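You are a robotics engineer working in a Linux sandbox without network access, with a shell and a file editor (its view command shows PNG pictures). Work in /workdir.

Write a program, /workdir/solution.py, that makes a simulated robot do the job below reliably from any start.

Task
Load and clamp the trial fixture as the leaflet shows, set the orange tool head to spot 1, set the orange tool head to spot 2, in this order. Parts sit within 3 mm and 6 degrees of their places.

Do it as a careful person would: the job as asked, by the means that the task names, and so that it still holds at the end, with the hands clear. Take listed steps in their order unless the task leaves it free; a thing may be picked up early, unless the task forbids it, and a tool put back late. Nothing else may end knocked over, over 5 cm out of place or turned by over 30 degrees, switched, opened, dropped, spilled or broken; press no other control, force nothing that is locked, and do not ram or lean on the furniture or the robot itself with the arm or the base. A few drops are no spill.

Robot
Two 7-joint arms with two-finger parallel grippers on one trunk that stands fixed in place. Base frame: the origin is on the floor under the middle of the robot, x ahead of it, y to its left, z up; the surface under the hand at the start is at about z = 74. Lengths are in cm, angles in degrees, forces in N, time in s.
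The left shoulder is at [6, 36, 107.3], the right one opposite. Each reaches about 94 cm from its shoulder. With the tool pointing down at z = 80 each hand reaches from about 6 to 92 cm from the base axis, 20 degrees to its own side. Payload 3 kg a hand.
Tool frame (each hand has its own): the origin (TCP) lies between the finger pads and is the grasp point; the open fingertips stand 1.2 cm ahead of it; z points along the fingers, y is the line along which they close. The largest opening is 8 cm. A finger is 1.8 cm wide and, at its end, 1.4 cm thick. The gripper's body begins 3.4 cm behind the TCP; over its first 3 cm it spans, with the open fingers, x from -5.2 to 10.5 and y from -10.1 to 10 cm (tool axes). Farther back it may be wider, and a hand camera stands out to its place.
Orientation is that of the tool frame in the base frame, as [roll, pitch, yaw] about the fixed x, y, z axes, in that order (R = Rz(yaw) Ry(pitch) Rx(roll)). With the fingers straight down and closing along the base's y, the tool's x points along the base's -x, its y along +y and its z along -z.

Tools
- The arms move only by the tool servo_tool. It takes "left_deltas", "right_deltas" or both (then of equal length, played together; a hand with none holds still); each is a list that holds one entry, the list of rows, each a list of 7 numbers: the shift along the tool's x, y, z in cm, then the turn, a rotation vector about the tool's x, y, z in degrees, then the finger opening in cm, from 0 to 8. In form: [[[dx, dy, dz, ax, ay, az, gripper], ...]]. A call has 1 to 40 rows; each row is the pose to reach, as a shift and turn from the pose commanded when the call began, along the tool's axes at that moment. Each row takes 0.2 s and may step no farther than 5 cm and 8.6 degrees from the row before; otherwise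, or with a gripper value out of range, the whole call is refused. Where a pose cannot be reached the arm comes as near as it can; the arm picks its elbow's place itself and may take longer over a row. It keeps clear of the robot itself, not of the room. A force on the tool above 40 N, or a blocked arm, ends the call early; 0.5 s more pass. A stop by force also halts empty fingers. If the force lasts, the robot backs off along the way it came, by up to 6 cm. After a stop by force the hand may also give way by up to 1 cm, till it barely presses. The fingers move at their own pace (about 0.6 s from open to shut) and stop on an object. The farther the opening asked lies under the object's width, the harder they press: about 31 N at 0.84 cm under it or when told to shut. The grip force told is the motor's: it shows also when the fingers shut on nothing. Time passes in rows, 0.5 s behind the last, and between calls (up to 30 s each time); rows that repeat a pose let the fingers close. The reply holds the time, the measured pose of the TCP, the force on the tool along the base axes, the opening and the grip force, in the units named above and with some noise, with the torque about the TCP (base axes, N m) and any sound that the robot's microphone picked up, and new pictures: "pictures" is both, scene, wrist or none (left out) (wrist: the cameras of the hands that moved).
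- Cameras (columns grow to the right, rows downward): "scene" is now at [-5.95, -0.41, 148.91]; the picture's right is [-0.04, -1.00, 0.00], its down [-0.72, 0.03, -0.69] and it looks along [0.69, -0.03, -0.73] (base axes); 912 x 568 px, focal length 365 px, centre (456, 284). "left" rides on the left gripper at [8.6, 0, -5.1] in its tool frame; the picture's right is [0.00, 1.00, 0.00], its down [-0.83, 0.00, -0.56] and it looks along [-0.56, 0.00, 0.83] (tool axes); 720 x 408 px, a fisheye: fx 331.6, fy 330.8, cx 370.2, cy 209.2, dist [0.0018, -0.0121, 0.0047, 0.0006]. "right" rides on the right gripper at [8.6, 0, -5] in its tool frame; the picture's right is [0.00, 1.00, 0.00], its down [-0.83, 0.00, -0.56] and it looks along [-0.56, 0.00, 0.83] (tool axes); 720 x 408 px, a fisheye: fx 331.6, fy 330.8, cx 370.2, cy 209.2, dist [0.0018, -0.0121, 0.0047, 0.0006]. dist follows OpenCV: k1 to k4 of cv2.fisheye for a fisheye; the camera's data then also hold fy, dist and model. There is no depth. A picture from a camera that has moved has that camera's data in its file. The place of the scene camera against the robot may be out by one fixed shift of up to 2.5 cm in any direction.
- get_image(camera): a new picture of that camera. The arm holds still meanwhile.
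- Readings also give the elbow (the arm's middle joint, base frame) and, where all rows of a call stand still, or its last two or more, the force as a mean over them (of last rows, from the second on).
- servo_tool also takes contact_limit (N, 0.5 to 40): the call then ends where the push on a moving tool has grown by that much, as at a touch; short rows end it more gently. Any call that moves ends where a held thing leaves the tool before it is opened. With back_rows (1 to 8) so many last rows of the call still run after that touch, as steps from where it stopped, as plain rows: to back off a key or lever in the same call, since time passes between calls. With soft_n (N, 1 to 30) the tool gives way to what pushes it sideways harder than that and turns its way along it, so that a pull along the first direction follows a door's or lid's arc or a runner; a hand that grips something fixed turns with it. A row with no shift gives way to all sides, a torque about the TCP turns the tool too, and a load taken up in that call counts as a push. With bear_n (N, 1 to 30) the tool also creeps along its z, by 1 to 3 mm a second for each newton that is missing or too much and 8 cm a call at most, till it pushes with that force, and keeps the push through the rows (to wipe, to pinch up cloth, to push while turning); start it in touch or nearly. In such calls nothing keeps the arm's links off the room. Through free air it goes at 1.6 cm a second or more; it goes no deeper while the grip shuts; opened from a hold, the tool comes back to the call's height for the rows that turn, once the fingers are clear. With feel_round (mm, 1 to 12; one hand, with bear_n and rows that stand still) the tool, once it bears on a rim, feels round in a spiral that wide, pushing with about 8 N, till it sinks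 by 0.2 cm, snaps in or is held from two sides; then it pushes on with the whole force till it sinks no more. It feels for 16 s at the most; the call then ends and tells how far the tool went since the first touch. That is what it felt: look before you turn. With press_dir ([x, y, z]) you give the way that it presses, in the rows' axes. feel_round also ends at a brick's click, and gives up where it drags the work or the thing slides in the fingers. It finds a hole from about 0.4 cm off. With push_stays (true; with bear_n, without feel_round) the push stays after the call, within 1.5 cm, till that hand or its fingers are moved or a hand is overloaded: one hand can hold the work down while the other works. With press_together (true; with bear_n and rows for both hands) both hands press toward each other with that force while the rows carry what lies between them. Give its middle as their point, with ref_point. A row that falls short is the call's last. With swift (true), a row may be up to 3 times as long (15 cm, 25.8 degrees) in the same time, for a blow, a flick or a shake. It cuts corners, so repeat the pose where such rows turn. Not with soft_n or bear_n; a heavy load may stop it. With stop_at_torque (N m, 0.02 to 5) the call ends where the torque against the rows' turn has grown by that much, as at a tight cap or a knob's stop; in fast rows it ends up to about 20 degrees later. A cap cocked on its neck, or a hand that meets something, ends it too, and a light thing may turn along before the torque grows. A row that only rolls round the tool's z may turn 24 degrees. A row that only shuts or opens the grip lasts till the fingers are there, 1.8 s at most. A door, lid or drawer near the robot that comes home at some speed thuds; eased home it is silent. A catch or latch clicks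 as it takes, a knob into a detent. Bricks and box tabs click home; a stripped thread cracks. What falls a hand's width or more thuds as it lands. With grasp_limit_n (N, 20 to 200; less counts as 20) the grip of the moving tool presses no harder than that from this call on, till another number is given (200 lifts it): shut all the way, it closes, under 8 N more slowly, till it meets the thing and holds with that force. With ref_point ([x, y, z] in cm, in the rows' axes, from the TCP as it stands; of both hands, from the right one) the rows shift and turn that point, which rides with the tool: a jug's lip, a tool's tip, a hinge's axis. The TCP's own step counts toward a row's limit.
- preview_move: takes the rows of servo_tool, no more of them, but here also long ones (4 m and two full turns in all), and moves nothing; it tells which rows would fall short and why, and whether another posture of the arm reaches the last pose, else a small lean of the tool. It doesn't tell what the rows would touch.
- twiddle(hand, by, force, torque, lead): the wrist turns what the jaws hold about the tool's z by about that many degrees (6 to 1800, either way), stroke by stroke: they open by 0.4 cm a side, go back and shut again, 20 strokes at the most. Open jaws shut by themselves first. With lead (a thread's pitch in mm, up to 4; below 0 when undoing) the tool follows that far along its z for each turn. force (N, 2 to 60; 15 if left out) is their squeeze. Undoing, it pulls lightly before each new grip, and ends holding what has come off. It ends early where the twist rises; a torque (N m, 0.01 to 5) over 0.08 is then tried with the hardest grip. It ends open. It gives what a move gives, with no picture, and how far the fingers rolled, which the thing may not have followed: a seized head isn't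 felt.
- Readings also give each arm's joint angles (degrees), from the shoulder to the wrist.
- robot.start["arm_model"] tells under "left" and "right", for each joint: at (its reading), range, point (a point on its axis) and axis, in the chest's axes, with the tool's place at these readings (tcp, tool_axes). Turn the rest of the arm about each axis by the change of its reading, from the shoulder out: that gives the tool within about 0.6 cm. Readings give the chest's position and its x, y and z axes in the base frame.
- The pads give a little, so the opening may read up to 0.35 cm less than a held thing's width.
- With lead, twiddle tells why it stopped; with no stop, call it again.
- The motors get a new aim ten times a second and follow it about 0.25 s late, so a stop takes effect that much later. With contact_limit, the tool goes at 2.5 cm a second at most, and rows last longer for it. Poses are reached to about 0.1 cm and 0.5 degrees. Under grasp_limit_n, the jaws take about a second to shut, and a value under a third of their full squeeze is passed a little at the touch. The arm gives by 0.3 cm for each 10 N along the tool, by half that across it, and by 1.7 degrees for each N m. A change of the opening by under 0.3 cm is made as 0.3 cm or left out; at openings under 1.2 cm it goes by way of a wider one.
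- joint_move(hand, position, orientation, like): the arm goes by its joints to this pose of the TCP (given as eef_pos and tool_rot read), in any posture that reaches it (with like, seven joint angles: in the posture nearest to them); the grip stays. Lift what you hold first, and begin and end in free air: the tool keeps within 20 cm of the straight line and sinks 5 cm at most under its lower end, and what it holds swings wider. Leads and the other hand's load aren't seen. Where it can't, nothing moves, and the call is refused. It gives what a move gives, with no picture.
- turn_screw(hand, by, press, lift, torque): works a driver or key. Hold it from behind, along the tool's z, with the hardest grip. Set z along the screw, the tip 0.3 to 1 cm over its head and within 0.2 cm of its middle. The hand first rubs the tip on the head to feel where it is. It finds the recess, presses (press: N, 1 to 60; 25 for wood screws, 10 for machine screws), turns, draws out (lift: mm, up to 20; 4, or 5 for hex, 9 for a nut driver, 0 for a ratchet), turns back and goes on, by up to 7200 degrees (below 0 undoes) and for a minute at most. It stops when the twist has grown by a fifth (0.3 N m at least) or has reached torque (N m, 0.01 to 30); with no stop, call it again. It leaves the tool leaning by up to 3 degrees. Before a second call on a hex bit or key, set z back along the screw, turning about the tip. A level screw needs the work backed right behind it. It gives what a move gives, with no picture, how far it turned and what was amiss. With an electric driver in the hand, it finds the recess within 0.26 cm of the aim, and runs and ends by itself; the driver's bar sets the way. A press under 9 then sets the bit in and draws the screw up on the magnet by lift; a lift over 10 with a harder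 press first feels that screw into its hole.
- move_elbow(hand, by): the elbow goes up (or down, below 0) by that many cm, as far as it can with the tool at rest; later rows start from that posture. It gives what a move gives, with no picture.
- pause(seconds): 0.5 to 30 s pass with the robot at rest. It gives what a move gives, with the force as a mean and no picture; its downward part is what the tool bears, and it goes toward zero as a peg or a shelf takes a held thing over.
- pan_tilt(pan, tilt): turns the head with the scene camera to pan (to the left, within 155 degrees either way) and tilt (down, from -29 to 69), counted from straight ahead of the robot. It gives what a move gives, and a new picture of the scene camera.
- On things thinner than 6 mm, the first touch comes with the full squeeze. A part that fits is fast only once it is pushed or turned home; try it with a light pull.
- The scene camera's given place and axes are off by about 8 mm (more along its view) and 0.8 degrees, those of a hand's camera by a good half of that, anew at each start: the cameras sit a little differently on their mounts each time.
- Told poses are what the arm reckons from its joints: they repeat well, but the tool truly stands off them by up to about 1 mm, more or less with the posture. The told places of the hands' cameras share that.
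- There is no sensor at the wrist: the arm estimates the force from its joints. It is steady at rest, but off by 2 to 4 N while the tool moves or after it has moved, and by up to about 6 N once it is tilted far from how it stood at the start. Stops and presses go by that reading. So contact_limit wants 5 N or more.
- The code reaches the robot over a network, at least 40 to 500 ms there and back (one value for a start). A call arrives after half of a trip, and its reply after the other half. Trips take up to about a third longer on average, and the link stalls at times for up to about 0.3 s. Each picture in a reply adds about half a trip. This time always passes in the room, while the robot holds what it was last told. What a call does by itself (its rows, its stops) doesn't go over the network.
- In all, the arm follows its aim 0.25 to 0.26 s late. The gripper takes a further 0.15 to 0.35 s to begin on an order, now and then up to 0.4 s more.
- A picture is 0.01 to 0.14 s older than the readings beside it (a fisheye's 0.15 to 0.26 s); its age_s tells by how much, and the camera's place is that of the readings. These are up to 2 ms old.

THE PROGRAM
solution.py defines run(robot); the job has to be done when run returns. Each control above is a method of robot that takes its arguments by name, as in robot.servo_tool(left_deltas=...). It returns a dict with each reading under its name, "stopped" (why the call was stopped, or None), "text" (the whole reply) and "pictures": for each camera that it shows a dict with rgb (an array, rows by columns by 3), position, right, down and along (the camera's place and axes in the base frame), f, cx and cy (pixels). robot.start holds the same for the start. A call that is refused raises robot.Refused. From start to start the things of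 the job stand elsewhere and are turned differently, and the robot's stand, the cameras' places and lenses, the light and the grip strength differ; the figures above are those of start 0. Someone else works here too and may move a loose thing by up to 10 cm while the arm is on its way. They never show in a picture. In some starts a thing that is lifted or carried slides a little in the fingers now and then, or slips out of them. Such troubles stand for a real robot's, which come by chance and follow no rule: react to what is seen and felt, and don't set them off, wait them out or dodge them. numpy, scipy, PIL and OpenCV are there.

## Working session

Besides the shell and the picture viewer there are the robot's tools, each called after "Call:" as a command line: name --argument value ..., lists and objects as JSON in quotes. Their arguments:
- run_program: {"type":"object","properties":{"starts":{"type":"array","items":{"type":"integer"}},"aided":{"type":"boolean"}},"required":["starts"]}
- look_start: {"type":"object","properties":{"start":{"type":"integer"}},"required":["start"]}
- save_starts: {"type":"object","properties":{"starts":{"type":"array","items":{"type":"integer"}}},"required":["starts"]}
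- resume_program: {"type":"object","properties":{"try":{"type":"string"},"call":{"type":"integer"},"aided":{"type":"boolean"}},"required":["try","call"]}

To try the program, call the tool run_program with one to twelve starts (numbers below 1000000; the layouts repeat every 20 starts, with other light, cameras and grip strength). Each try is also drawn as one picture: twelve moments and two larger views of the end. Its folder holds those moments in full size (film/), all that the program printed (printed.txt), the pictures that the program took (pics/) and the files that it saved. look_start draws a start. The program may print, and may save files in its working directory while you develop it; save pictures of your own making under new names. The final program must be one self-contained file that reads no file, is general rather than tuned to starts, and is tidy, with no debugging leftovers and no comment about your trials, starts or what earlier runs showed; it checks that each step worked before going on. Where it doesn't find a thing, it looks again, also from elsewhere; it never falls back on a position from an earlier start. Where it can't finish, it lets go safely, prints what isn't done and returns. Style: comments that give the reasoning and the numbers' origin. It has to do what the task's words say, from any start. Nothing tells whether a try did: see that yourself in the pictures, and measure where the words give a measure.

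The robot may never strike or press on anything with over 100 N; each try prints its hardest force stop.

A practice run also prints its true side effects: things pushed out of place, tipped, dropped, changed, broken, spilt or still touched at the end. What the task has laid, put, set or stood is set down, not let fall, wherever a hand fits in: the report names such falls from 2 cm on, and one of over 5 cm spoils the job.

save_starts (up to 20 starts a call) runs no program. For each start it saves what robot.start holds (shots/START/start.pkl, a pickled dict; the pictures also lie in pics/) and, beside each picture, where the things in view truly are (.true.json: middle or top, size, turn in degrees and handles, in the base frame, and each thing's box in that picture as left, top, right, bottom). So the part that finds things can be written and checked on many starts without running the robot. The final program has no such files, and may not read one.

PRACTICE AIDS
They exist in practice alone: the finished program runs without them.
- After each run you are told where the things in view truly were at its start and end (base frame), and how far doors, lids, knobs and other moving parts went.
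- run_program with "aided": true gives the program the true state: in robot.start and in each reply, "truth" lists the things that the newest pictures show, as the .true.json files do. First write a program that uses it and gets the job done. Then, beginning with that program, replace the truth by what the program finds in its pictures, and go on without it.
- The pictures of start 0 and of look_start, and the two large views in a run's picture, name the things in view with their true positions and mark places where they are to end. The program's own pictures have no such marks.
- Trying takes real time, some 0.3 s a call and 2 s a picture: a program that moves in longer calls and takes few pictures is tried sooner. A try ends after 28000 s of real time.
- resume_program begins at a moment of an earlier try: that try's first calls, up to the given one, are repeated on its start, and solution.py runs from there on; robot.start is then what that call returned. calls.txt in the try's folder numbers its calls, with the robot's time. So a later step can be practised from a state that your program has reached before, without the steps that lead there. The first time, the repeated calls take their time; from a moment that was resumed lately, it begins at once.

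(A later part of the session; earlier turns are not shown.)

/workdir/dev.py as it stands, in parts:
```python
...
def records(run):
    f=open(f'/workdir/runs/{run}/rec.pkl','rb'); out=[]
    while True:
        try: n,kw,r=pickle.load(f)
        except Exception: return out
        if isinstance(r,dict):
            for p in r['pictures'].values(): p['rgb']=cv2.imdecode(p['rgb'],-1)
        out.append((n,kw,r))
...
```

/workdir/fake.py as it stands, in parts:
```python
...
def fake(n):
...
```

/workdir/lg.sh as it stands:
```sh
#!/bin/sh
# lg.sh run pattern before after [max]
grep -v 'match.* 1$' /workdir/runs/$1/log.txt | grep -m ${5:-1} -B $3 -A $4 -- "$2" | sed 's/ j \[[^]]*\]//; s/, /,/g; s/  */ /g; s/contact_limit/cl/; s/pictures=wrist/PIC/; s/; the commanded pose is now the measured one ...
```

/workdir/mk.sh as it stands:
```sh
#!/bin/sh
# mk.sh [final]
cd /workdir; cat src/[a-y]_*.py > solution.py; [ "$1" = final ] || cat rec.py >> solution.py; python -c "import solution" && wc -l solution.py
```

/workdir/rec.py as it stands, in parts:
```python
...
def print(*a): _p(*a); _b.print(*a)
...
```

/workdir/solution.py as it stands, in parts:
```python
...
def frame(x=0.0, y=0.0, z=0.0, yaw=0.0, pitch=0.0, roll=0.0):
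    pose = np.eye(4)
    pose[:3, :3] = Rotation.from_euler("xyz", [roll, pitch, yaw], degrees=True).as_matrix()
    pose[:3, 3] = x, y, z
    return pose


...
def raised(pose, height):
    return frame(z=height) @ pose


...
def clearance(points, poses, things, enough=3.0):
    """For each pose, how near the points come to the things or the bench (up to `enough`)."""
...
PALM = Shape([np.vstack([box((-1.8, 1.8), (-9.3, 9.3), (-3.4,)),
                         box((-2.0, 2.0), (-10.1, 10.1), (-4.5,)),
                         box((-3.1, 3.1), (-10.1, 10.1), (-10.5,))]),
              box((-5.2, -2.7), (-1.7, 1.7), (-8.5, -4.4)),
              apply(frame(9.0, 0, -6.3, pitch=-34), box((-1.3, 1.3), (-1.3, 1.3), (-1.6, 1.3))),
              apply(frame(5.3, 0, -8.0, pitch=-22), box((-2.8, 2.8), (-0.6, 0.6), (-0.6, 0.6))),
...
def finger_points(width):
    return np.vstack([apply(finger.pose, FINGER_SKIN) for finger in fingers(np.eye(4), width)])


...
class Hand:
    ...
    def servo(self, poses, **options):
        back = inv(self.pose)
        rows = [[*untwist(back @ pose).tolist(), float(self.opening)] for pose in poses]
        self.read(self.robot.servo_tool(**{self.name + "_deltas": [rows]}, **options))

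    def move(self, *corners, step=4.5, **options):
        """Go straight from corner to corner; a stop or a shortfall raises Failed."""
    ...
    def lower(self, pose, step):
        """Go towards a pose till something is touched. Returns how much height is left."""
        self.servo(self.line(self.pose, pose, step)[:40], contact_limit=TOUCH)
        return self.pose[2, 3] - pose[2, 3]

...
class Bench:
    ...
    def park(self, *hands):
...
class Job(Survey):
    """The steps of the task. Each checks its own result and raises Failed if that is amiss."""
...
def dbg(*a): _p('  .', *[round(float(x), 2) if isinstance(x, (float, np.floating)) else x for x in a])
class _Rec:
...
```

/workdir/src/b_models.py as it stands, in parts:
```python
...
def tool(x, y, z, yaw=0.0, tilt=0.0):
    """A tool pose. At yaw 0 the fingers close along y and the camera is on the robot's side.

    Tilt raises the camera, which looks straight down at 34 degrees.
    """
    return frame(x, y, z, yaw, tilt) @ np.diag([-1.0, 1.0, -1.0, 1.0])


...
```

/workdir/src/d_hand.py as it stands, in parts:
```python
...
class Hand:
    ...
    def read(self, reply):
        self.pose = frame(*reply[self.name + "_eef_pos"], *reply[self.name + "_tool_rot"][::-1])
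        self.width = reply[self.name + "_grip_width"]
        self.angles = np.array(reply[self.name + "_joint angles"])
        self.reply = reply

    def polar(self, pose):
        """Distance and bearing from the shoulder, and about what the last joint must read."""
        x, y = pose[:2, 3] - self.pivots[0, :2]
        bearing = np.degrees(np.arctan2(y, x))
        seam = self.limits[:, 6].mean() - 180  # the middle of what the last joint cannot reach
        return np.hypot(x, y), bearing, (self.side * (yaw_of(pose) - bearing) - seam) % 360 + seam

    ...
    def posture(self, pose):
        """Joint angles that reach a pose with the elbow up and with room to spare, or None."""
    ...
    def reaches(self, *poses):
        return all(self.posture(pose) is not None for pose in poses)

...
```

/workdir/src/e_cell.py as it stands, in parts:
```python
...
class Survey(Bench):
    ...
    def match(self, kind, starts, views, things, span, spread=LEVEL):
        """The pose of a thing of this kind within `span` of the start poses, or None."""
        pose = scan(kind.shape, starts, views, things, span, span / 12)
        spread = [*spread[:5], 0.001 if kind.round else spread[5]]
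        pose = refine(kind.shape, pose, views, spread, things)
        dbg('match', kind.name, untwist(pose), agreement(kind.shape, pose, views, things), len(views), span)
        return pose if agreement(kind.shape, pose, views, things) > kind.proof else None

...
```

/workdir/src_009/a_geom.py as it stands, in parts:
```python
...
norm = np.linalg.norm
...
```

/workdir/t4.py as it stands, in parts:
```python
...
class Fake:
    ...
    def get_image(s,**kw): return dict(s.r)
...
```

Call:
run_program --starts '[61,65,67,68,78,70,63,76]' --aided true

```text
start 61: the program ran to its end; ended at 269 s after 94 calls; force stops 0; side effects: none; picture: runs/010_start61/film.png
truly, at the start (base frame, cm): locating pin middle [61.7, -31.3, 76.1], turned 110.0 degrees; seat bracket middle [55.5, 62.3, 76.0], turned -60.0 degrees; locating pin middle [43.2, -13.7, 76.1], turned 57.0 degrees; seat bracket middle [46.7, 39.3, 76.0], turned -42.0 degrees; short cross member middle [56.3, -4.7, 74.8], turned 3.0 degrees; black weld nut middle [50.6, -17.2, 77.1], turned -92.0 degrees; black weld nut middle [50.4, -23.2, 77.1], turned -75.0 degrees; black weld nut middle [56.6, -17.4, 77.1], turned -58.0 degrees; black weld nut middle [56.4, -23.4, 77.1], turned -41.0 degrees; orange tool head middle [69.5, 42.5, 84.5], slid to 0.0 (shut 0.0, open 34.5); grey parts board middle [56.5, -20.4, 75.3], turned -92.0 degrees; left toggle clamp middle [53.5, 23.5, 81.8], turned to 85.0 degrees (shut 0.0, open 85.0); right toggle clamp middle [53.5, 10.5, 81.8], turned to 85.0 degrees (shut 0.0, open 85.0)
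truly, at the end (base frame, cm): locating pin middle [52.2, 4.5, 74.9], turned 59.0 degrees; seat bracket middle [55.5, 62.3, 76.0], turned -60.0 degrees; seat bracket middle [46.7, 39.3, 76.0], turned -42.0 degrees; short cross member middle [67.2, 17.2, 76.6], turned -90.0 degrees; black weld nut middle [50.6, -17.2, 77.1], turned -92.0 degrees; black weld nut middle [50.4, -23.2, 77.1], turned -75.0 degrees; black weld nut middle [56.6, -17.4, 77.1], turned -58.0 degrees; black weld nut middle [56.4, -23.4, 77.1], turned -41.0 degrees; orange tool head middle [69.5, 42.5, 84.5], slid to 0.0 (shut 0.0, open 34.5); left toggle clamp middle [53.5, 23.5, 81.8], turned to 84.9 degrees (shut 0.0, open 85.0); right toggle clamp middle [53.5, 10.5, 81.8], turned to 85.0 degrees (shut 0.0, open 85.0); leaflet middle [88.6, 17.1, 87.3], turned -90.0 degrees; grey parts board middle [56.5, -20.4, 75.3], turned -92.0 degrees
truly, parts that move: orange tool head slides from 0 (shut) to 345 (open) mm: 0 at the start, 0 to 0 on the way, 0 at the end; left toggle clamp turns from 0 (shut) to 85 (open) degrees: 85 at the start, 84.9 to 85 on the way, 84.9 at the end; right toggle clamp turns from 0 (shut) to 85 (open) degrees: 85 at the start, 85 to 85 on the way, 85 at the end

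start 65: the program ran to its end; ended at 529 s after 177 calls; force stops 53, the hardest at 58 N; side effects: trial bracket1 is still touched; picture: runs/010_start65/film.png
truly, at the start (base frame, cm): locating pin middle [37.9, -10.1, 76.1], turned -28.0 degrees; seat bracket middle [36.7, 44.3, 76.0], turned 33.0 degrees; locating pin middle [53.1, -29.5, 76.1], turned -155.0 degrees; seat bracket middle [38.7, 57.3, 76.0], turned -131.0 degrees; short cross member middle [48.3, 0.3, 74.8], turned -10.0 degrees; black weld nut middle [46.6, -10.9, 77.1], turned -92.0 degrees; black weld nut middle [46.4, -16.9, 77.1], turned -75.0 degrees; black weld nut middle [52.5, -11.1, 77.1], turned -58.0 degrees; black weld nut middle [52.4, -17.1, 77.1], turned -41.0 degrees; orange tool head middle [59.5, 47.5, 84.5], slid to 0.0 (shut 0.0, open 34.5); left toggle clamp middle [43.5, 28.5, 81.8], turned to 85.0 degrees (shut 0.0, open 85.0); grey parts board middle [52.5, -14.1, 75.3], turned -92.0 degrees; right toggle clamp middle [43.5, 15.5, 81.8], turned to 85.0 degrees (shut 0.0, open 85.0)
truly, at the end (base frame, cm): locating pin middle [57.7, 36.0, 76.5], turned -176.0 degrees; seat bracket middle [36.7, 44.3, 76.0], turned 33.0 degrees; locating pin middle [57.6, 16.7, 76.5], turned -74.0 degrees; seat bracket middle [52.7, 28.4, 80.8], turned -90.0 degrees; short cross member middle [52.1, 22.0, 78.9], turned -90.0 degrees; black weld nut middle [46.6, -10.9, 77.1], turned -92.0 degrees; black weld nut middle [46.4, -16.9, 77.1], turned -75.0 degrees; black weld nut middle [52.5, -11.1, 77.1], turned -58.0 degrees; black weld nut middle [52.4, -17.1, 77.1], turned -41.0 degrees; orange tool head middle [59.5, 47.5, 84.5], slid to 0.0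 (shut 0.0, open 34.5); left toggle clamp middle [43.5, 28.5, 81.8], turned to 85.0 degrees (shut 0.0, open 85.0); right toggle clamp middle [43.5, 15.5, 81.8], turned to 85.0 degrees (shut 0.0, open 85.0); leaflet middle [90.7, 10.9, 87.3], turned -88.0 degrees; grey parts board middle [52.5, -14.1, 75.3], turned -92.0 degrees
truly, parts that move: orange tool head slides from 0 (shut) to 345 (open) mm: 0 at the start, 0 to 0 on the way, 0 at the end; left toggle clamp turns from 0 (shut) to 85 (open) degrees: 85 at the start, 85 to 85 on the way, 85 at the end; right toggle clamp turns from 0 (shut) to 85 (open) degrees: 85 at the start, 85 to 85 on the way, 85 at the end

start 67: the program ran to its end; ended at 241 s after 83 calls; force stops 0; side effects: none; picture: runs/010_start67/film.png
truly, at the start (base frame, cm): locating pin middle [51.1, -11.9, 76.1], turned 51.0 degrees; seat bracket middle [44.5, 48.9, 76.0], turned -167.0 degrees; locating pin middle [43.6, -14.1, 76.1], turned -74.0 degrees; seat bracket middle [41.8, 26.6, 76.0], turned -73.0 degrees; short cross member middle [55.6, -5.4, 74.8], turned 2.0 degrees; black weld nut middle [61.7, -18.3, 77.1], turned -92.0 degrees; black weld nut middle [61.5, -24.3, 77.1], turned -75.0 degrees; black weld nut middle [67.7, -18.5, 77.1], turned -58.0 degrees; black weld nut middle [67.5, -24.5, 77.1], turned -41.0 degrees; orange tool head middle [64.5, 42.5, 84.5], slid to 0.0 (shut 0.0, open 34.5); left toggle clamp middle [48.5, 23.5, 81.8], turned to 85.0 degrees (shut 0.0, open 85.0); right toggle clamp middle [48.5, 10.5, 81.8], turned to 85.0 degrees (shut 0.0, open 85.0); grey parts board middle [67.6, -21.5, 75.3], turned -92.0 degrees
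truly, at the end (base frame, cm): locating pin middle [55.4, 15.7, 78.9], turned -6.0 degrees; seat bracket middle [44.5, 48.9, 76.0], turned -167.0 degrees; locating pin middle [62.3, 38.3, 76.5], turned -24.0 degrees; seat bracket middle [41.8, 26.6, 76.0], turned -73.0 degrees; short cross member middle [62.5, 21.8, 76.4], turned -89.0 degrees; black weld nut middle [61.7, -18.3, 77.1], turned -92.0 degrees; black weld nut middle [61.5, -24.3, 77.1], turned -75.0 degrees; black weld nut middle [67.7, -18.5, 77.1], turned -58.0 degrees; black weld nut middle [67.5, -24.5, 77.1], turned -41.0 degrees; orange tool head middle [64.5, 42.5, 84.5], slid to 0.0 (shut 0.0, open 34.5); left toggle clamp middle [48.5, 23.5, 81.8], turned to 85.0 degrees (shut 0.0, open 85.0); right toggle clamp middle [48.5, 10.5, 81.8], turned to 85.0 degrees (shut 0.0, open 85.0); leaflet middle [92.1, 23.8, 87.3], turned -107.0 degrees; grey parts board middle [67.6, -21.5, 75.3], turned -92.0 degrees
truly, parts that move: orange tool head slides from 0 (shut) to 345 (open) mm: 0 at the start, 0 to 0 on the way, 0 at the end; left toggle clamp turns from 0 (shut) to 85 (open) degrees: 85 at the start, 85 to 85 on the way, 85 at the end; right toggle clamp turns from 0 (shut) to 85 (open) degrees: 85 at the start, 85 to 85 on the way, 85 at the end

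start 68: the program ran to its end; ended at 274 s after 94 calls; force stops 0; side effects: none; picture: runs/010_start68/film.png
truly, at the start (base frame, cm): locating pin middle [45.7, 5.2, 76.1], turned -61.0 degrees; seat bracket middle [53.7, 49.1, 76.0], turned -26.0 degrees; locating pin middle [46.9, -37.3, 76.1], turned -22.0 degrees; seat bracket middle [45.8, 29.4, 76.0], turned -74.0 degrees; short cross member middle [64.4, -9.7, 74.8], turned -173.0 degrees; black weld nut middle [55.1, -22.6, 77.1], turned -91.0 degrees; black weld nut middle [55.0, -28.6, 77.1], turned -74.0 degrees; black weld nut middle [61.1, -22.7, 77.1], turned -57.0 degrees; black weld nut middle [61.0, -28.7, 77.1], turned -40.0 degrees; orange tool head middle [69.5, 37.5, 84.5], slid to 0.0 (shut 0.0, open 34.5); left toggle clamp middle [53.5, 18.5, 81.8], turned to 85.0 degrees (shut 0.0, open 85.0); right toggle clamp middle [53.5, 5.5, 81.8], turned to 85.0 degrees (shut 0.0, open 85.0); grey parts board middle [61.1, -25.7, 75.3], turned -91.0 degrees
truly, at the end (base frame, cm): locating pin middle [47.2, 3.1, 74.9], turned 175.0 degrees; seat bracket middle [53.7, 49.1, 76.0], turned -26.0 degrees; locating pin middle [56.8, -0.3, 76.5], turned 112.0 degrees; seat bracket middle [45.8, 29.4, 76.0], turned -74.0 degrees; short cross member middle [67.4, 2.4, 77.1], turned -91.0 degrees; black weld nut middle [55.1, -22.6, 77.1], turned -91.0 degrees; black weld nut middle [55.0, -28.6, 77.1], turned -74.0 degrees; black weld nut middle [61.1, -22.7, 77.1], turned -57.0 degrees; black weld nut middle [61.0, -28.7, 77.1], turned -40.0 degrees; orange tool head middle [69.5, 37.5, 84.5], slid to 0.0 (shut 0.0, open 34.5); left toggle clamp middle [53.5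, 18.5, 81.8], turned to 85.0 degrees (shut 0.0, open 85.0); right toggle clamp middle [53.5, 5.5, 81.8], turned to 85.0 degrees (shut 0.0, open 85.0); leaflet middle [94.2, -6.3, 87.3], turned -87.0 degrees; grey parts board middle [61.1, -25.7, 75.3], turned -91.0 degrees
truly, parts that move: orange tool head slides from 0 (shut) to 345 (open) mm: 0 at the start, 0 to 0 on the way, 0 at the end; left toggle clamp turns from 0 (shut) to 85 (open) degrees: 85 at the start, 85 to 85 on the way, 85 at the end; right toggle clamp turns from 0 (shut) to 85 (open) degrees: 85 at the start, 85 to 85 on the way, 85 at the end

start 78: the program ran to its end; ended at 365 s after 130 calls; force stops 0; side effects: none; picture: runs/010_start78/film.png
truly, at the start (base frame, cm): locating pin middle [45.6, -5.8, 76.1], turned -82.0 degrees; seat bracket middle [51.9, 44.5, 76.0], turned 15.0 degrees; locating pin middle [55.9, -13.2, 76.1], turned 167.0 degrees; seat bracket middle [43.5, 25.5, 76.0], turned 95.0 degrees; short cross member middle [60.0, -19.3, 74.8], turned -3.0 degrees; black weld nut middle [54.4, -33.5, 77.1], turned -68.0 degrees; black weld nut middle [56.7, -39.0, 77.1], turned -51.0 degrees; black weld nut middle [59.9, -31.2, 77.1], turned -34.0 degrees; black weld nut middle [62.2, -36.8, 77.1], turned -17.0 degrees; orange tool head middle [64.5, 32.5, 84.5], slid to 0.0 (shut 0.0, open 34.5); left toggle clamp middle [48.5, 13.5, 81.8], turned to 85.0 degrees (shut 0.0, open 85.0); right toggle clamp middle [48.5, 0.5, 81.8], turned to 85.0 degrees (shut 0.0, open 85.0); grey parts board middle [61.1, -34.0, 75.3], turned -68.0 degrees
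truly, at the end (base frame, cm): locating pin middle [57.0, 19.8, 77.9], turned -79.0 degrees; seat bracket middle [51.9, 44.5, 76.0], turned 15.0 degrees; locating pin middle [52.7, -12.1, 74.9], turned -80.0 degrees; seat bracket middle [43.5, 25.5, 76.0], turned 95.0 degrees; short cross member middle [61.1, 7.3, 77.6], turned 88.0 degrees; black weld nut middle [54.4, -33.5, 77.1], turned -68.0 degrees; black weld nut middle [56.7, -39.0, 77.1], turned -51.0 degrees; black weld nut middle [59.9, -31.2, 77.1], turned -34.0 degrees; black weld nut middle [62.2, -36.8, 77.1], turned -17.0 degrees; orange tool head middle [64.5, 32.5, 84.5], slid to 0.0 (shut 0.0, open 34.5); right toggle clamp middle [48.5, 0.5, 81.8], turned to 85.0 degrees (shut 0.0, open 85.0); left toggle clamp middle [48.5, 13.5, 81.8], turned to 85.0 degrees (shut 0.0, open 85.0); leaflet middle [93.3, -1.8, 87.3], turned -97.0 degrees; grey parts board middle [61.1, -34.0, 75.3], turned -68.0 degrees
truly, parts that move: orange tool head slides from 0 (shut) to 345 (open) mm: 0 at the start, 0 to 0 on the way, 0 at the end; left toggle clamp turns from 0 (shut) to 85 (open) degrees: 85 at the start, 85 to 85 on the way, 85 at the end; right toggle clamp turns from 0 (shut) to 85 (open) degrees: 85 at the start, 85 to 85 on the way, 85 at the end

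start 70: the program ran to its end; ended at 254 s after 89 calls; force stops 0; side effects: none; picture: runs/010_start70/film.png
truly, at the start (base frame, cm): locating pin middle [46.3, -13.1, 76.1], turned 65.0 degrees; seat bracket middle [46.9, 26.3, 76.0], turned -149.0 degrees; locating pin middle [76.7, -31.5, 76.1], turned 78.0 degrees; seat bracket middle [46.1, 15.1, 76.0], turned 33.0 degrees; short cross member middle [65.6, -16.1, 74.8], turned 14.0 degrees; black weld nut middle [54.5, -32.2, 77.1], turned -80.0 degrees; black weld nut middle [55.6, -38.2, 77.1], turned -63.0 degrees; black weld nut middle [60.4, -31.2, 77.1], turned -46.0 degrees; black weld nut middle [61.5, -37.1, 77.1], turned -29.0 degrees; orange tool head middle [69.5, 32.5, 84.5], slid to 0.0 (shut 0.0, open 34.5); left toggle clamp middle [53.5, 13.5, 81.8], turned to 85.0 degrees (shut 0.0, open 85.0); right toggle clamp middle [53.5, 0.5, 81.8], turned to 85.0 degrees (shut 0.0, open 85.0); grey parts board middle [61.0, -34.2, 75.3], turned -80.0 degrees
truly, at the end (base frame, cm): locating pin middle [63.5, 26.8, 76.5], turned -159.0 degrees; seat bracket middle [46.9, 26.3, 76.0], turned -149.0 degrees; locating pin middle [70.6, -20.8, 74.9], turned 42.0 degrees; seat bracket middle [46.1, 15.1, 76.0], turned 33.0 degrees; short cross member middle [68.9, 6.9, 77.4], turned 82.0 degrees; black weld nut middle [54.5, -32.2, 77.1], turned -80.0 degrees; black weld nut middle [55.6, -38.2, 77.1], turned -63.0 degrees; black weld nut middle [60.4, -31.2, 77.1], turned -46.0 degrees; black weld nut middle [61.5, -37.1, 77.1], turned -29.0 degrees; orange tool head middle [69.5, 32.5, 84.5], slid to 0.0 (shut 0.0, open 34.5); left toggle clamp middle [53.5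, 13.5, 81.8], turned to 85.0 degrees (shut 0.0, open 85.0); right toggle clamp middle [53.5, 0.5, 81.8], turned to 85.0 degrees (shut 0.0, open 85.0); leaflet middle [97.6, 3.6, 87.3], turned -101.0 degrees; grey parts board middle [61.0, -34.2, 75.3], turned -80.0 degrees
truly, parts that move: orange tool head slides from 0 (shut) to 345 (open) mm: 0 at the start, 0 to 0 on the way, 0 at the end; left toggle clamp turns from 0 (shut) to 85 (open) degrees: 85 at the start, 85 to 85 on the way, 85 at the end; right toggle clamp turns from 0 (shut) to 85 (open) degrees: 85 at the start, 85 to 85 on the way, 85 at the end

start 63: the program ran to its end; ended at 265 s after 93 calls; force stops 0; side effects: none; picture: runs/010_start63/film.png
truly, at the start (base frame, cm): locating pin middle [74.2, -16.6, 76.1], turned 144.0 degrees; seat bracket middle [58.4, 52.2, 76.0], turned -112.0 degrees; locating pin middle [48.2, -30.3, 76.1], turned -99.0 degrees; seat bracket middle [46.7, 7.5, 76.0], turned -173.0 degrees; short cross member middle [60.0, -22.2, 74.8], turned 0.0 degrees; black weld nut middle [55.5, -36.8, 77.1], turned -87.0 degrees; black weld nut middle [55.8, -42.8, 77.1], turned -70.0 degrees; black weld nut middle [61.4, -36.5, 77.1], turned -53.0 degrees; black weld nut middle [61.8, -42.4, 77.1], turned -36.0 degrees; orange tool head middle [69.5, 27.5, 84.5], slid to 0.0 (shut 0.0, open 34.5); left toggle clamp middle [53.5, 8.5, 81.8], turned to 85.0 degrees (shut 0.0, open 85.0); right toggle clamp middle [53.5, -4.5, 81.8], turned to 85.0 degrees (shut 0.0, open 85.0); grey parts board middle [61.6, -39.4, 75.3], turned -87.0 degrees
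truly, at the end (base frame, cm): locating pin middle [70.8, -16.9, 74.9], turned 49.0 degrees; seat bracket middle [58.4, 52.2, 76.0], turned -112.0 degrees; locating pin middle [49.9, -3.1, 74.9], turned 102.0 degrees; seat bracket middle [46.7, 7.5, 76.0], turned -173.0 degrees; short cross member middle [66.3, 2.2, 77.9], turned 87.0 degrees; black weld nut middle [55.5, -36.8, 77.1], turned -87.0 degrees; black weld nut middle [55.8, -42.8, 77.1], turned -70.0 degrees; black weld nut middle [61.4, -36.5, 77.1], turned -53.0 degrees; black weld nut middle [61.8, -42.4, 77.1], turned -36.0 degrees; orange tool head middle [69.5, 27.5, 84.5], slid to 0.0 (shut 0.0, open 34.5); left toggle clamp middle [53.5, 8.5, 81.8], turned to 85.0 degrees (shut 0.0, open 85.0); right toggle clamp middle [53.5, -4.5, 81.8], turned to 85.0 degrees (shut 0.0, open 85.0); leaflet middle [92.6, -14.0, 87.3], turned -78.0 degrees; grey parts board middle [61.6, -39.4, 75.3], turned -87.0 degrees
truly, parts that move: orange tool head slides from 0 (shut) to 345 (open) mm: 0 at the start, 0 to 0 on the way, 0 at the end; left toggle clamp turns from 0 (shut) to 85 (open) degrees: 85 at the start, 85 to 85 on the way, 85 at the end; right toggle clamp turns from 0 (shut) to 85 (open) degrees: 85 at the start, 85 to 85 on the way, 85 at the end

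start 76: the program ran to its end; ended at 2228 s after 948 calls; force stops 0; side effects: none; picture: runs/010_start76/film.png
truly, at the start (base frame, cm): locating pin middle [54.5, -44.0, 76.1], turned 109.0 degrees; seat bracket middle [48.2, 33.1, 76.0], turned 44.0 degrees; locating pin middle [81.4, -23.6, 76.1], turned -139.0 degrees; seat bracket middle [44.4, 14.3, 76.0], turned -92.0 degrees; short cross member middle [61.7, -18.3, 74.8], turned -6.0 degrees; black weld nut middle [54.0, -27.5, 77.1], turned -90.0 degrees; black weld nut middle [54.0, -33.5, 77.1], turned -73.0 degrees; black weld nut middle [60.0, -27.5, 77.1], turned -56.0 degrees; black weld nut middle [60.0, -33.5, 77.1], turned -39.0 degrees; orange tool head middle [69.5, 32.5, 84.5], slid to 0.0 (shut 0.0, open 34.5); left toggle clamp middle [53.5, 13.5, 81.8], turned to 85.0 degrees (shut 0.0, open 85.0); right toggle clamp middle [53.5, 0.5, 81.8], turned to 85.0 degrees (shut 0.0, open 85.0); grey parts board middle [60.0, -30.5, 75.3], turned -90.0 degrees; leaflet middle [102.5, 8.3, 87.3], turned -87.0 degrees
truly, at the end (base frame, cm): locating pin middle [58.1, -2.2, 76.5], turned -179.0 degrees; seat bracket middle [62.7, 13.6, 81.0], turned -90.0 degrees; locating pin middle [72.8, -14.2, 74.9], turned 167.0 degrees; seat bracket middle [62.7, 13.4, 81.7], turned -90.0 degrees; short cross member middle [62.1, 6.9, 78.8], turned 90.0 degrees; black weld nut middle [45.1, 7.9, 74.5], turned -90.0 degrees; black weld nut middle [55.5, -7.1, 76.6], turned 24.0 degrees; black weld nut middle [61.5, -4.2, 78.7], turned -82.0 degrees; black weld nut middle [62.3, 0.1, 78.7], turned 104.0 degrees; orange tool head middle [69.5, 32.5, 84.5], slid to 0.0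 (shut 0.0, open 34.5); left toggle clamp middle [53.5, 13.5, 81.8], turned to 85.0 degrees (shut 0.0, open 85.0); right toggle clamp middle [53.5, 0.5, 81.8], turned to 85.0 degrees (shut 0.0, open 85.0); grey parts board middle [60.0, -30.5, 75.3], turned -90.0 degrees
truly, parts that move: orange tool head slides from 0 (shut) to 345 (open) mm: 0 at the start, 0 to 0 on the way, 0 at the end; left toggle clamp turns from 0 (shut) to 85 (open) degrees: 85 at the start, 85 to 85 on the way, 85 at the end; right toggle clamp turns from 0 (shut) to 85 (open) degrees: 85 at the start, 85 to 85 on the way, 85 at the end
```

```bash
cd /workdir; ./lg.sh 010_start65 'choose seat bracket' 6 40 | cut -c1-210; grep -E 'DROP|setback|searched|\. left' runs/010_start76/log.txt | sed 's/the .* arm stopped short: TEST DROP/-/' | cut -c1-90 | uniq -c | head -70
```

```text
 . left 0.15 [ 0.01 -0.02 0.05]
 # 96 307.5 l [52.02,21.99,79.56] [179.9,0.0,89.7] w 6.99 f [0.3,-0.6,-0.7] 
 # 97 309.9 l [51.99,21.99,85.51] [179.9,0.0,89.7] w 6.99 f [-0.5,-0.5,-0.8] 
 # 98 311.0 l [51.99,21.99,85.5] [179.9,0.0,89.7] w 6.99 f [-0.5,-0.5,-0.8] PIC 
 . match cross member [52.01 22. 78. -0.07 0.05 -0.37] 0.75 1 0.12
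 . seat [ 0.02 -0.02 0. -0.07 0.05 -0.32]
 . choose seat bracket 3.27 left [2.08 2. 3.6 ] [41.49 57.48 77.58] yaw 48.58 tilt 35.0 1.63
 # 99 324.9 l [41.55,57.56,85.6] [179.9,-35.2,-131.4] w 1.65 f [-0.4,2.4,-2.5] 
 # 100 326.0 l [41.54,57.55,85.63] [179.9,-35.2,-131.4] w 1.65 f [-0.5,2.5,-2.5] PIC 
 . match seat bracket [ 38.62 57.35 73.96 -0. -0. -41.41] 0.87 1 1.2
 # 101 328.2 l [41.53,57.47,80.54] [179.9,-35.2,-131.4] w 1.65 f [-2.0,1.2,-0.7] 
 # 102 329.4 l [41.54,57.46,80.56] [179.9,-35.2,-131.4] w 1.65 f [-2.0,1.2,-0.6] PIC 
 . match seat bracket [ 38.62 57.36 73.95 -0. -0. -41.18] 0.82 1 0.4
 # 103 332.2 l [41.48,57.48,77.57] [-179.7,-34.8,-131.2] w 1.65 f [-1.2,2.8,-0.2] cl=6 
 # 104 333.9 l [41.47,57.45,77.49] [-179.7,-34.8,-131.2] w 0.24 f [-1.9,3.0,0.5] 
 # 105 335.6 l [41.48,57.42,78.6] [-179.7,-34.8,-131.2] w 0.24 f [-1.4,2.6,-3.1] 
 # 106 341.8 l [54.05,30.42,85.68] [-180.0,-34.7,-90.0] w 2.24 f [-0.9,2.6,-0.1] thud
 # 107 343.7 l [54.04,30.42,85.7] [-180.0,-34.7,-90.0] w 0.0 f [-0.8,2.7,-0.1] 
 . DROP seat bracket 21
setback the left arm stopped short: TEST DROP
 # 108 345.4 l [53.99,30.43,91.69] [-180.0,-34.7,-90.0] w 0.0 f [-2.0,1.3,-0.2] 
 # 109 350.2 l [53.81,30.48,93.09] [179.8,-20.0,-166.7] w 7.97 f [-0.5,1.5,-0.9] 
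 # 110 351.4 l [53.8,30.48,93.08] [179.8,-20.0,-166.6] w 7.97 f [-0.6,1.5,-0.8] PIC 
 # 111 355.9 l [53.46,33.84,92.78] [180.0,-9.8,103.4] w 7.97 f [0.3,-2.1,-0.5] 
 # 112 357.1 l [53.47,33.81,92.79] [180.0,-9.8,103.4] w 7.97 f [0.4,-2.2,-0.4] PIC 
 # 113 360.9 l [56.97,32.16,92.74] [-179.6,-10.0,33.4] w 7.97 f [-1.5,-0.8,-0.4] 
 # 114 362.0 l [56.97,32.15,92.75] [-179.6,-10.0,33.4] w 7.97 f [-1.5,-0.8,-0.4] PIC 
 . stock ('eaflet',81.5,10.5,74.0,3.9) (' board',52.4,-14.1,74.0,-1.8) ('racket',36.7,44.3,73.9,123.0) ('ld nut',46.3,-16.9,76.5,16.7) ('ld nut',52.3,-17.1,76.6,49.5) ('ld nut',46.5,-10.9,76
 . searched seat bracket 0
 . choose seat bracket 3.34 left [ 2.08 -2. 3.6 ] [54.05 26.41 81.75] yaw -90.58 tilt 35.0 1.63
 # 115 396.7 l [54.01,26.37,89.77] [179.9,-34.7,89.2] w 1.62 f [-1.0,-1.1,-1.3] 
 # 116 397.8 l [54.02,26.38,89.77] [179.9,-34.7,89.1] w 1.62 f [-1.0,-1.1,-1.2] PIC 
 . match seat bracket [51.98 28.46 78.15 -0. -0. -0.61] 0.75 1 1.2
 # 117 400.0 l [53.98,26.51,84.72] [-180.0,-35.2,89.6] w 1.62 f [-0.4,-1.3,-1.0] 
 # 118 401.1 l [53.98,26.51,84.74] [-180.0,-35.2,89.6] w 1.62 f [-0.4,-1.2,-1.0] PIC 
 . match seat bracket [51.98 28.49 78.14 -0. -0. -0.57] 0.76 1 0.4
 # 119 404.0 l [54.12,26.38,81.75] [-180.0,-35.2,89.6] w 1.62 f [-0.3,-1.1,0.0] cl=6 
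 # 120 405.9 l [54.11,26.39,81.77] [-180.0,-34.8,89.6] w 0.22 f [-1.2,0.4,0.5] 
 # 121 407.6 l [54.09,26.4,82.77] [179.9,-34.8,89.6] w 0.22 f [-0.6,-1.7,-2.1] 
 # 122 409.9 l [54.45,26.44,82.14] [-175.2,-35.1,87.0] w 0.24 f [-5.0,-2.1,1.1] row 3 the force on the tool passed its limit at 58 N (the readings are from after the stop) 
 # 123 411.4 l [54.39,26.45,82.16] [-175.7,-35.1,87.3] w 0.22 f [-3.7,-1.4,-0.3] 
 . DROP seat bracket 6
setback the left arm stopped short: TEST DROP
 # 124 413.6 l [54.65,26.43,82.19] [-171.8,-35.3,85.2] w 0.24 f [-6.3,-1.2,-0.1] row 3 the force on the tool passed its limit at 53 N (the readings are from after the stop) 
 # 125 415.1 l [54.58,26.43,82.19] [-172.3,-35.4,85.4] w 0.22 f [-4.3,-1.4,-0.7] 
 . DROP seat bracket 14
setback the left arm stopped short: TEST DROP
      1   . DROP locating pin 20
      1 setback -
      1   . searched locating pin 1
      1   . DROP locating pin 12
      1 setback -
      1   . searched locating pin 2
      2 setback no locating pin is found where a hand can take it
      1   . DROP cross member 7
      1 setback -
      1   . searched cross member 0
      1 setback the right arm stopped short: stopped in row 6 (right hand): the held thing left th
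      1 setback the cross member has slipped out
      1   . searched cross member 0
      1   . left 0.11 [-0.   -0.04  0.01]
      1   . DROP seat bracket 3
      1 setback -
      1   . searched seat bracket 0
      1   . DROP seat bracket 33
      1 setback -
      1   . searched seat bracket 1
      1   . DROP seat bracket 2
      1 setback -
      1   . searched seat bracket 1
      1   . DROP seat bracket 17
      1 setback -
      1   . searched seat bracket 2
      2 setback no seat bracket is found where a hand can take it
      1   . DROP weld nut 19
      1 setback -
      1   . searched weld nut 0
      1   . DROP weld nut 14
      1 setback -
      1   . searched weld nut 0
      1   . DROP weld nut 13
      1 setback -
      1   . searched weld nut 0
      4 setback no grasp takes the weld nut to its seat
      1 setback the right arm stopped short: stopped in row 9 (right hand): the held thing left th
      1   . searched weld nut 0
      2 setback no grasp takes the weld nut to its seat
      1 setback the right arm stopped short: stopped in row 4 (right hand): the held thing left th
      1   . searched weld nut 0
      7 setback no grasp takes the weld nut to its seat
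      1   . DROP weld nut 12
      1 setback -
      1   . searched weld nut 1
      1   . DROP weld nut 13
      1 setback -
      1   . searched weld nut 1
      1   . DROP weld nut 4
      1 setback -
      1   . searched weld nut 1
      1   . DROP weld nut 16
      1 setback -
      1   . searched weld nut 1
      1 setback no grasp takes the weld nut to its seat
```

```bash
cd /workdir && cat > t27.py <<'E'
from dev import *
import re
out=[]
for run in sorted(glob.glob('runs/010*')):
    run=run[5:]; R=records(run); L=open(f'runs/{run}/log.txt').read().split('\n'); n=0; eyes={}
    for l in L:
        m=re.match(r'\s+# (\d+)',l)
        if m: n=int(m[1])
        if '. calib' in l:
            v=np.array(re.findall(r'-?\d+\.?\d*',l),float)
        if '. DROP' in l or 'left the tool' in l and m: nd=n
        if '. searched' in l:
            kind=' '.join(l.split()[2:4]); ns=[k for k in range(nd,n+1) if R[k][1].get('pictures')][-3:]
            T={}
            for k in ns:
                t=R[k][2]['truth']; t=t['things'] if isinstance(t,dict) else t
                for x in t: T[x['name'],tuple(x['centre'])]=x
            h='left' if 'left_deltas' in R[nd][1] else 'right'; at=np.array(R[nd][2][h+'_eef_pos'])
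            c=sorted([x for x in T.values() if kind in x['name']],key=lambda x:norm(x['centre'][:2]-at[:2]))
            print(run,kind,l.split()[-1],ns,at,c and [c[0].get(k) for k in c[0] if k not in('name','box','handles')],c and round(norm(c[0]['centre'][:2]-at[:2]),1))
print(c[0])
E
python t27.py | cut -c1-230
```

```text
010_start61 locating pin 1 [50, 52, 54] [61.97 29.91 92.05] [[68.7, 29.2, 76.5], [1.8, 1.8, 4.3], -116.0, 101, [74.9, 78.1]] 6.8
010_start61 locating pin 2 [69, 71, 73] [62.02 12.9  88.84] [[61.1, -1.0, 76.2], [1.8, 1.8, 4.3], -175.0, 90, [74.9, 77.5]] 13.9
010_start61 cross member 1 [88, 90, 94] [62.97 17.03 83.48] [[67.2, 17.2, 76.6], [29.0, 5.6, 1.7], -90.0, 179, [75.6, 77.6]] 4.2
010_start63 locating pin 1 [49, 52, 54] [58.58  3.49 91.98] [[49.9, -3.1, 74.9], [1.8, 1.8, 4.3], 102.0, 101, [73.2, 76.5]] 10.9
010_start63 locating pin 2 [68, 70, 72] [71.15 -8.77 86.04] [[70.8, -16.9, 74.9], [1.8, 1.8, 4.3], 49.0, 101, [73.3, 76.5]] 8.1
010_start63 cross member 1 [88, 91, 93] [62.03  1.91 83.5 ] [[66.3, 2.2, 77.9], [29.0, 5.6, 1.7], 87.0, 25, [75.6, 80.3]] 4.3
010_start65 locating pin 1 [49, 51, 53] [51.76 34.76 83.61] [[57.7, 36.0, 76.5], [1.8, 1.8, 4.3], -176.0, 101, [75.0, 77.9]] 6.1
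010_start65 locating pin 2 [64, 66, 68] [52.49 14.56 89.13] [[57.6, 16.7, 76.5], [1.8, 1.8, 4.3], -74.0, 101, [74.8, 78.1]] 5.5
010_start65 cross member 0 [79, 81, 83] [48.47  1.38 88.96] [[48.4, 0.3, 74.8], [29.0, 5.6, 1.7], -10.0, 0, [74.0, 75.7]] 1.1
010_start65 seat bracket 0 [110, 112, 114] [54.04 30.42 85.7 ] [[52.1, 28.4, 80.2], [7.6, 4.3, 4.0], -90.0, 0, [78.2, 82.3]] 2.8
010_start67 locating pin 1 [49, 51, 53] [57.03 29.78 83.4 ] [[62.3, 38.3, 76.5], [1.8, 1.8, 4.3], -24.0, 101, [74.8, 78.1]] 10.0
010_start67 locating pin 2 [64, 66, 68] [56.67 28.15 92.19] [[62.3, 38.3, 76.5], [1.8, 1.8, 4.3], -24.0, 101, [74.8, 78.1]] 11.6
010_start67 cross member 1 [79, 81, 83] [57.   16.89 83.46] [[62.5, 21.8, 76.4], [29.0, 5.6, 1.7], -89.0, 0, [75.6, 77.3]] 7.4
010_start68 locating pin 1 [48, 50, 52] [44.68  5.75 92.01] [[47.2, 3.1, 74.9], [1.8, 1.8, 4.3], 175.0, 101, [73.4, 76.3]] 3.7
010_start68 locating pin 2 [65, 68, 72] [55.3  -1.73 92.11] [[56.8, -0.3, 76.5], [1.8, 1.8, 4.3], 112.0, 101, [74.9, 78.0]] 2.1
010_start68 cross member 1 [87, 89, 94] [63.02 10.94 89.06] [[67.4, 2.4, 77.1], [29.0, 5.6, 1.7], -91.0, 2, [75.6, 78.5]] 9.6
010_start70 locating pin 1 [48, 50, 52] [62.18 19.59 83.47] [[63.5, 26.8, 76.5], [1.8, 1.8, 4.3], -159.0, 101, [74.9, 78.0]] 7.3
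010_start70 locating pin 2 [64, 66, 68] [ 72.2  -15.76  85.94] [[70.6, -20.8, 74.9], [1.8, 1.8, 4.3], 42.0, 101, [73.5, 76.3]] 5.3
010_start70 cross member 1 [82, 85, 89] [63.04  6.94 83.43] [[68.9, 6.9, 77.4], [29.0, 5.6, 1.7], 82.0, 158, [75.6, 79.3]] 5.9
010_start76 locating pin 1 [49, 52, 56] [59.59 -1.04 91.82] [[58.1, -2.2, 76.5], [1.8, 1.8, 4.3], -179.0, 101, [74.9, 78.1]] 1.9
010_start76 locating pin 2 [71, 73, 78] [69.61  2.63 88.97] [[58.1, -2.2, 76.5], [1.8, 1.8, 4.3], -179.0, 101, [74.9, 78.1]] 12.5
010_start76 cross member 0 [91, 93, 98] [ 61.87 -13.59  89.01] [[61.6, -18.3, 74.8], [29.0, 5.6, 1.7], -6.0, 0, [74.0, 75.7]] 4.7
010_start76 cross member 0 [113, 115, 120] [ 61.69 -18.44  85.34] [[61.6, -18.4, 74.8], [29.0, 5.6, 1.7], -7.0, 0, [74.0, 75.7]] 0.1
010_start76 seat bracket 0 [149, 151, 153] [48.25 35.98 92.08] [[48.8, 33.1, 76.0], [7.6, 4.3, 4.0], 56.0, 0, [74.0, 78.0]] 2.9
010_start76 seat bracket 1 [166, 168, 173] [64.09 11.27 85.91] [[63.0, 13.6, 81.1], [7.6, 4.3, 4.0], -90.0, 28, [78.3, 83.8]] 2.6
010_start76 seat bracket 1 [186, 189, 191] [45.77 16.83 90.38] [[43.2, 14.4, 76.0], [7.6, 4.3, 4.0], -80.0, 0, [74.0, 78.0]] 3.5
010_start76 seat bracket 2 [203, 205, 207] [64.18 15.44 86.36] [[62.7, 13.6, 81.0], [7.6, 4.3, 4.0], -90.0, 20, [78.4, 83.7]] 2.4
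010_start76 weld nut 0 [220, 223, 225] [45.01  7.83 79.25] [[45.0, 7.9, 74.5], [1.9, 2.2, 1.0], -90.0, 0, [74.0, 74.9]] 0.1
010_start76 weld nut 0 [240, 243, 247] [61.51  1.   88.93] [[64.0, -14.0, 74.5], [1.9, 2.2, 1.0], 177.0, 0, [74.0, 75.0]] 15.2
010_start76 weld nut 0 [260, 262, 266] [ 45.11 -10.11  79.29] [[45.1, -9.8, 74.5], [1.9, 2.2, 1.0], -30.0, 0, [74.0, 75.0]] 0.3
010_start76 weld nut 0 [458, 460, 462] [ 45.1  -10.09  80.82] [[45.0, -10.0, 74.5], [1.9, 2.2, 1.0], -30.0, 0, [74.0, 75.0]] 0.1
010_start76 weld nut 0 [553, 555, 557] [ 45.08 -10.16  76.26] [[45.0, -10.0, 74.5], [1.9, 2.2, 1.0], -30.0, 0, [74.0, 75.0]] 0.2
010_start76 weld nut 1 [842, 844, 849] [60.94  2.04 89.04] [[55.5, -7.1, 76.6], [1.9, 2.2, 1.0], 24.0, 36, [75.6, 77.7]] 10.6
010_start76 weld nut 1 [864, 866, 871] [62.17  2.74 85.93] [[61.5, -4.2, 78.7], [1.9, 2.2, 1.0], -82.0, 0, [78.2, 79.2]] 7.0
010_start76 weld nut 1 [884, 886, 888] [ 63.9  -13.32  86.01] [[64.2, -14.0, 74.5], [1.9, 2.2, 1.0], 177.0, 0, [74.0, 75.0]] 0.7
010_start76 weld nut 1 [901, 903, 908] [62.03  2.82 85.96] [[62.3, 0.1, 78.7], [1.9, 2.2, 1.0], 104.0, 0, [78.2, 79.2]] 2.7
010_start78 locating pin 0 [49, 52, 56] [46.11 -4.42 92.06] [[45.8, -5.9, 76.1], [1.8, 1.8, 4.3], -82.0, 0, [74.0, 78.3]] 1.5
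010_start78 locating pin 0 [69, 71, 73] [56.85 19.77 92.12] [[55.1, 15.9, 80.1], [1.8, 1.8, 4.3], -107.0, 0, [78.0, 82.3]] 4.2
010_start78 locating pin 1 [86, 89, 93] [56.06 -4.88 88.93] [[52.7, -12.1, 74.9], [1.8, 1.8, 4.3], -80.0, 101, [73.2, 76.5]] 8.0
010_start78 cross member 1 [123, 126, 130] [57.86  6.98 83.36] [[61.1, 7.3, 77.6], [29.0, 5.6, 1.7], 88.0, 153, [75.6, 79.6]] 3.3
{'name': 'short cross member', 'centre': [61.1, 7.3, 77.6], 'size': [29.0, 5.6, 1.7], 'yaw': 88.0, 'tilt': 153, 'foot_top_z': [75.6, 79.6]}
```

```bash
cd /workdir && cat > t28.py <<'E'
from fake import *
r,job=fake(0)
for h in job.hands[1:]:
  for tilt in (70,-30):
    for x,y in ((42,-15),(42,-40),(55,-50),(45,10),(70,-40),(60,0)):
        print(h.name,tilt,x,y,[yaw for yaw in range(-180,180,15) if h.reaches(tool(x,y,77.5,yaw,tilt),tool(x,y,87.5,yaw,tilt))])
h=job.hands[1]
for yaw in (180,-150,-120,-90,120,90): print(yaw,h.posture(tool(44,-15,77.5,yaw,70)),h.polar(tool(44,-15,77.5,yaw,70)))
print(h.pivots,h.axes)
E
python t28.py
```

```text
right 70 42 -15 [-90, -75, -60, -45, -30, -15, 0, 15, 30, 45, 60, 75, 90, 105, 120, 135, 150]
right 70 42 -40 [-135, -120, -105, -90, -75, -60, -45, -30, -15, 0, 15, 30, 45, 60, 75, 90, 105, 120, 135]
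right 70 55 -50 [-135, -120, -105, -90, -75, -60, -45, -30, -15, 0, 15, 30, 45, 60, 75, 90, 105]
right 70 45 10 [-75, -60, -45, -30, -15, 105, 120, 135, 150, 165]
right 70 70 -40 [-120, -105, -90, -75, 75, 90, 105, 120]
right 70 60 0 [-90, -75, -60, -45, 105, 120, 135, 150]
right -30 42 -15 [-180, -165, -150, -135, 90, 105, 120, 135, 150, 165]
right -30 42 -40 [-180, -165, 45, 60, 75, 90, 105, 120, 135, 150, 165]
right -30 55 -50 [-180, 30, 45, 60, 75, 90, 105, 120, 135, 150, 165]
right -30 45 10 [-180, -165, -150, -135, -120, -15, 0, 15, 30, 45, 60, 75, 90, 105, 120, 135, 150, 165]
right -30 70 -40 [-180, -75, -60, -45, -30, -15, 0, 15, 30, 45, 60, 75, 90, 105, 120, 135, 150, 165]
right -30 60 0 [-180, -165, -150, -135, -30, -15, 0, 15, 30, 45, 60, 75, 90, 105, 120, 135, 150, 165]
180 None (np.float64(43.410803831304484), np.float64(28.947535379132166), np.float64(-151.05246462086782))
-150 None (np.float64(43.410803831304484), np.float64(28.947535379132166), np.float64(-181.0524646208678))
-120 None (np.float64(43.410803831304484), np.float64(28.947535379132166), np.float64(-211.05246462086785))
-90 [-35.67  41.75  39.9  140.62  80.1   45.42   9.25] (np.float64(43.410803831304484), np.float64(28.947535379132166), np.float64(118.94753537913215))
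120 [ 72.79  39.88 -21.23 128.13 -54.44  65.59 -20.27] (np.float64(43.410803831304484), np.float64(28.947535379132166), np.float64(-91.05246462086782))
90 [ 58.3   45.52 -11.99 111.28 -33.48  84.16 -21.45] (np.float64(43.410803831304484), np.float64(28.947535379132166), np.float64(-61.05246462086782))
[[  6.01 -36.01 107.3 ]
 [  6.01 -36.01 107.3 ]
 [ -0.33 -36.14 138.26]
 [  7.74 -35.76 139.91]
 [ 45.37 -34.12 128.78]
 [ 45.37 -34.12 128.78]
 [ 54.15 -33.75 118.06]] [[ 0.    0.    1.  ]
 [-0.02  1.    0.  ]
 [-0.2  -0.    0.98]
 [-0.05  1.   -0.01]
 [ 0.88  0.04 -0.48]
 [-0.04  1.    0.  ]
 [-0.    0.   -1.  ]]
```

```bash
cd /workdir && cat > exp2.py <<'E'
def run(robot):
    global _log
    _log = open('log.txt', 'w')
    rb = _Rec(robot); job = Job(rb); job.origin = frame(62, 7, 74); L, h = job.hands
    job.park(L, h); h.opening = 2
    def touch(pose, to):
        h.move(raised(h.pose, max(0, 92 - h.pose[2, 3])), raised(pose, 92 - pose[2, 3]), pose)
        h.lower(raised(pose, to - pose[2, 3]), 0.15); h.servo([h.pose] * 2)
        dbg('touch', h.pose[2, 3] - 74, np.degrees(np.arccos(-h.pose[2, 2])), clearance(PALM.corners, [h.pose], [])[0], clearance(finger_points(2), [h.pose], [])[0])
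        h.move(raised(h.pose, 0.7))
    touch(tool(50, -30, 78, 90, 0), 74.5)
    touch(tool(47, -28, 79.5, -90, 70), 75)
    L.move(tool(40, 20, 106, -90, 0)); rb.get_image(camera='scene')
    touch(tool(47, -28, 80, -90, 76), 75)
    touch(tool(47, -28, 78.5, -90, 60), 75)
    touch(tool(47, -30, 79.5, 90, -42), 75)
    rb.get_image(camera='scene')
    touch(tool(47, -30, 78, 90, -32), 75)
    job.park(h)
E
./mk.sh && cat exp2.py >> solution.py
```

```text
1434 solution.py
```

Call:
run_program --starts '[0]' --aided true

```text
start 0: the program ran to its end; ended at 95 s after 34 calls; force stops 0; side effects: none; picture: runs/011_start0/film.png
truly, at the start (base frame, cm): locating pin middle [55.5, -11.3, 76.1], turned 45.0 degrees; seat bracket middle [70.3, 47.2, 76.0], turned 104.0 degrees; locating pin middle [44.0, -9.3, 76.1], turned -70.0 degrees; seat bracket middle [47.1, 29.3, 76.0], turned 127.0 degrees; short cross member middle [59.1, -18.7, 74.8], turned 3.0 degrees; black weld nut middle [56.2, -31.3, 77.1], turned -75.0 degrees; black weld nut middle [57.7, -37.1, 77.1], turned -58.0 degrees; black weld nut middle [61.9, -29.7, 77.1], turned -41.0 degrees; black weld nut middle [63.5, -35.5, 77.1], turned -24.0 degrees; orange tool head middle [69.5, 32.5, 84.5], slid to 0.0 (shut 0.0, open 34.5); left toggle clamp middle [53.5, 13.5, 81.8], turned to 85.0 degrees (shut 0.0, open 85.0); right toggle clamp middle [53.5, 0.5, 81.8], turned to 85.0 degrees (shut 0.0, open 85.0); grey parts board middle [62.7, -32.6, 75.3], turned -75.0 degrees
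truly, at the end (base frame, cm): locating pin middle [55.5, -11.3, 76.1], turned 45.0 degrees; seat bracket middle [70.3, 47.2, 76.0], turned 104.0 degrees; locating pin middle [44.0, -9.3, 76.1], turned -70.0 degrees; seat bracket middle [47.1, 29.3, 76.0], turned 127.0 degrees; short cross member middle [59.1, -18.7, 74.8], turned 3.0 degrees; black weld nut middle [56.2, -31.3, 77.1], turned -74.0 degrees; black weld nut middle [57.7, -37.1, 77.1], turned -58.0 degrees; black weld nut middle [61.9, -29.7, 77.1], turned -41.0 degrees; black weld nut middle [63.5, -35.5, 77.1], turned -24.0 degrees; orange tool head middle [69.5, 32.5, 84.5], slid to 0.0 (shut 0.0, open 34.5); left toggle clamp middle [53.5, 13.5, 81.8], turned to 85.0 degrees (shut 0.0, open 85.0); right toggle clamp middle [53.5, 0.5, 81.8], turned to 85.0 degrees (shut 0.0, open 85.0); grey parts board middle [62.7, -32.6, 75.3], turned -75.0 degrees
truly, parts that move: orange tool head slides from 0 (shut) to 345 (open) mm: 0 at the start, 0 to 0 on the way, 0 at the end; left toggle clamp turns from 0 (shut) to 85 (open) degrees: 85 at the start, 85 to 85 on the way, 85 at the end; right toggle clamp turns from 0 (shut) to 85 (open) degrees: 85 at the start, 85 to 85 on the way, 85 at the end
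```

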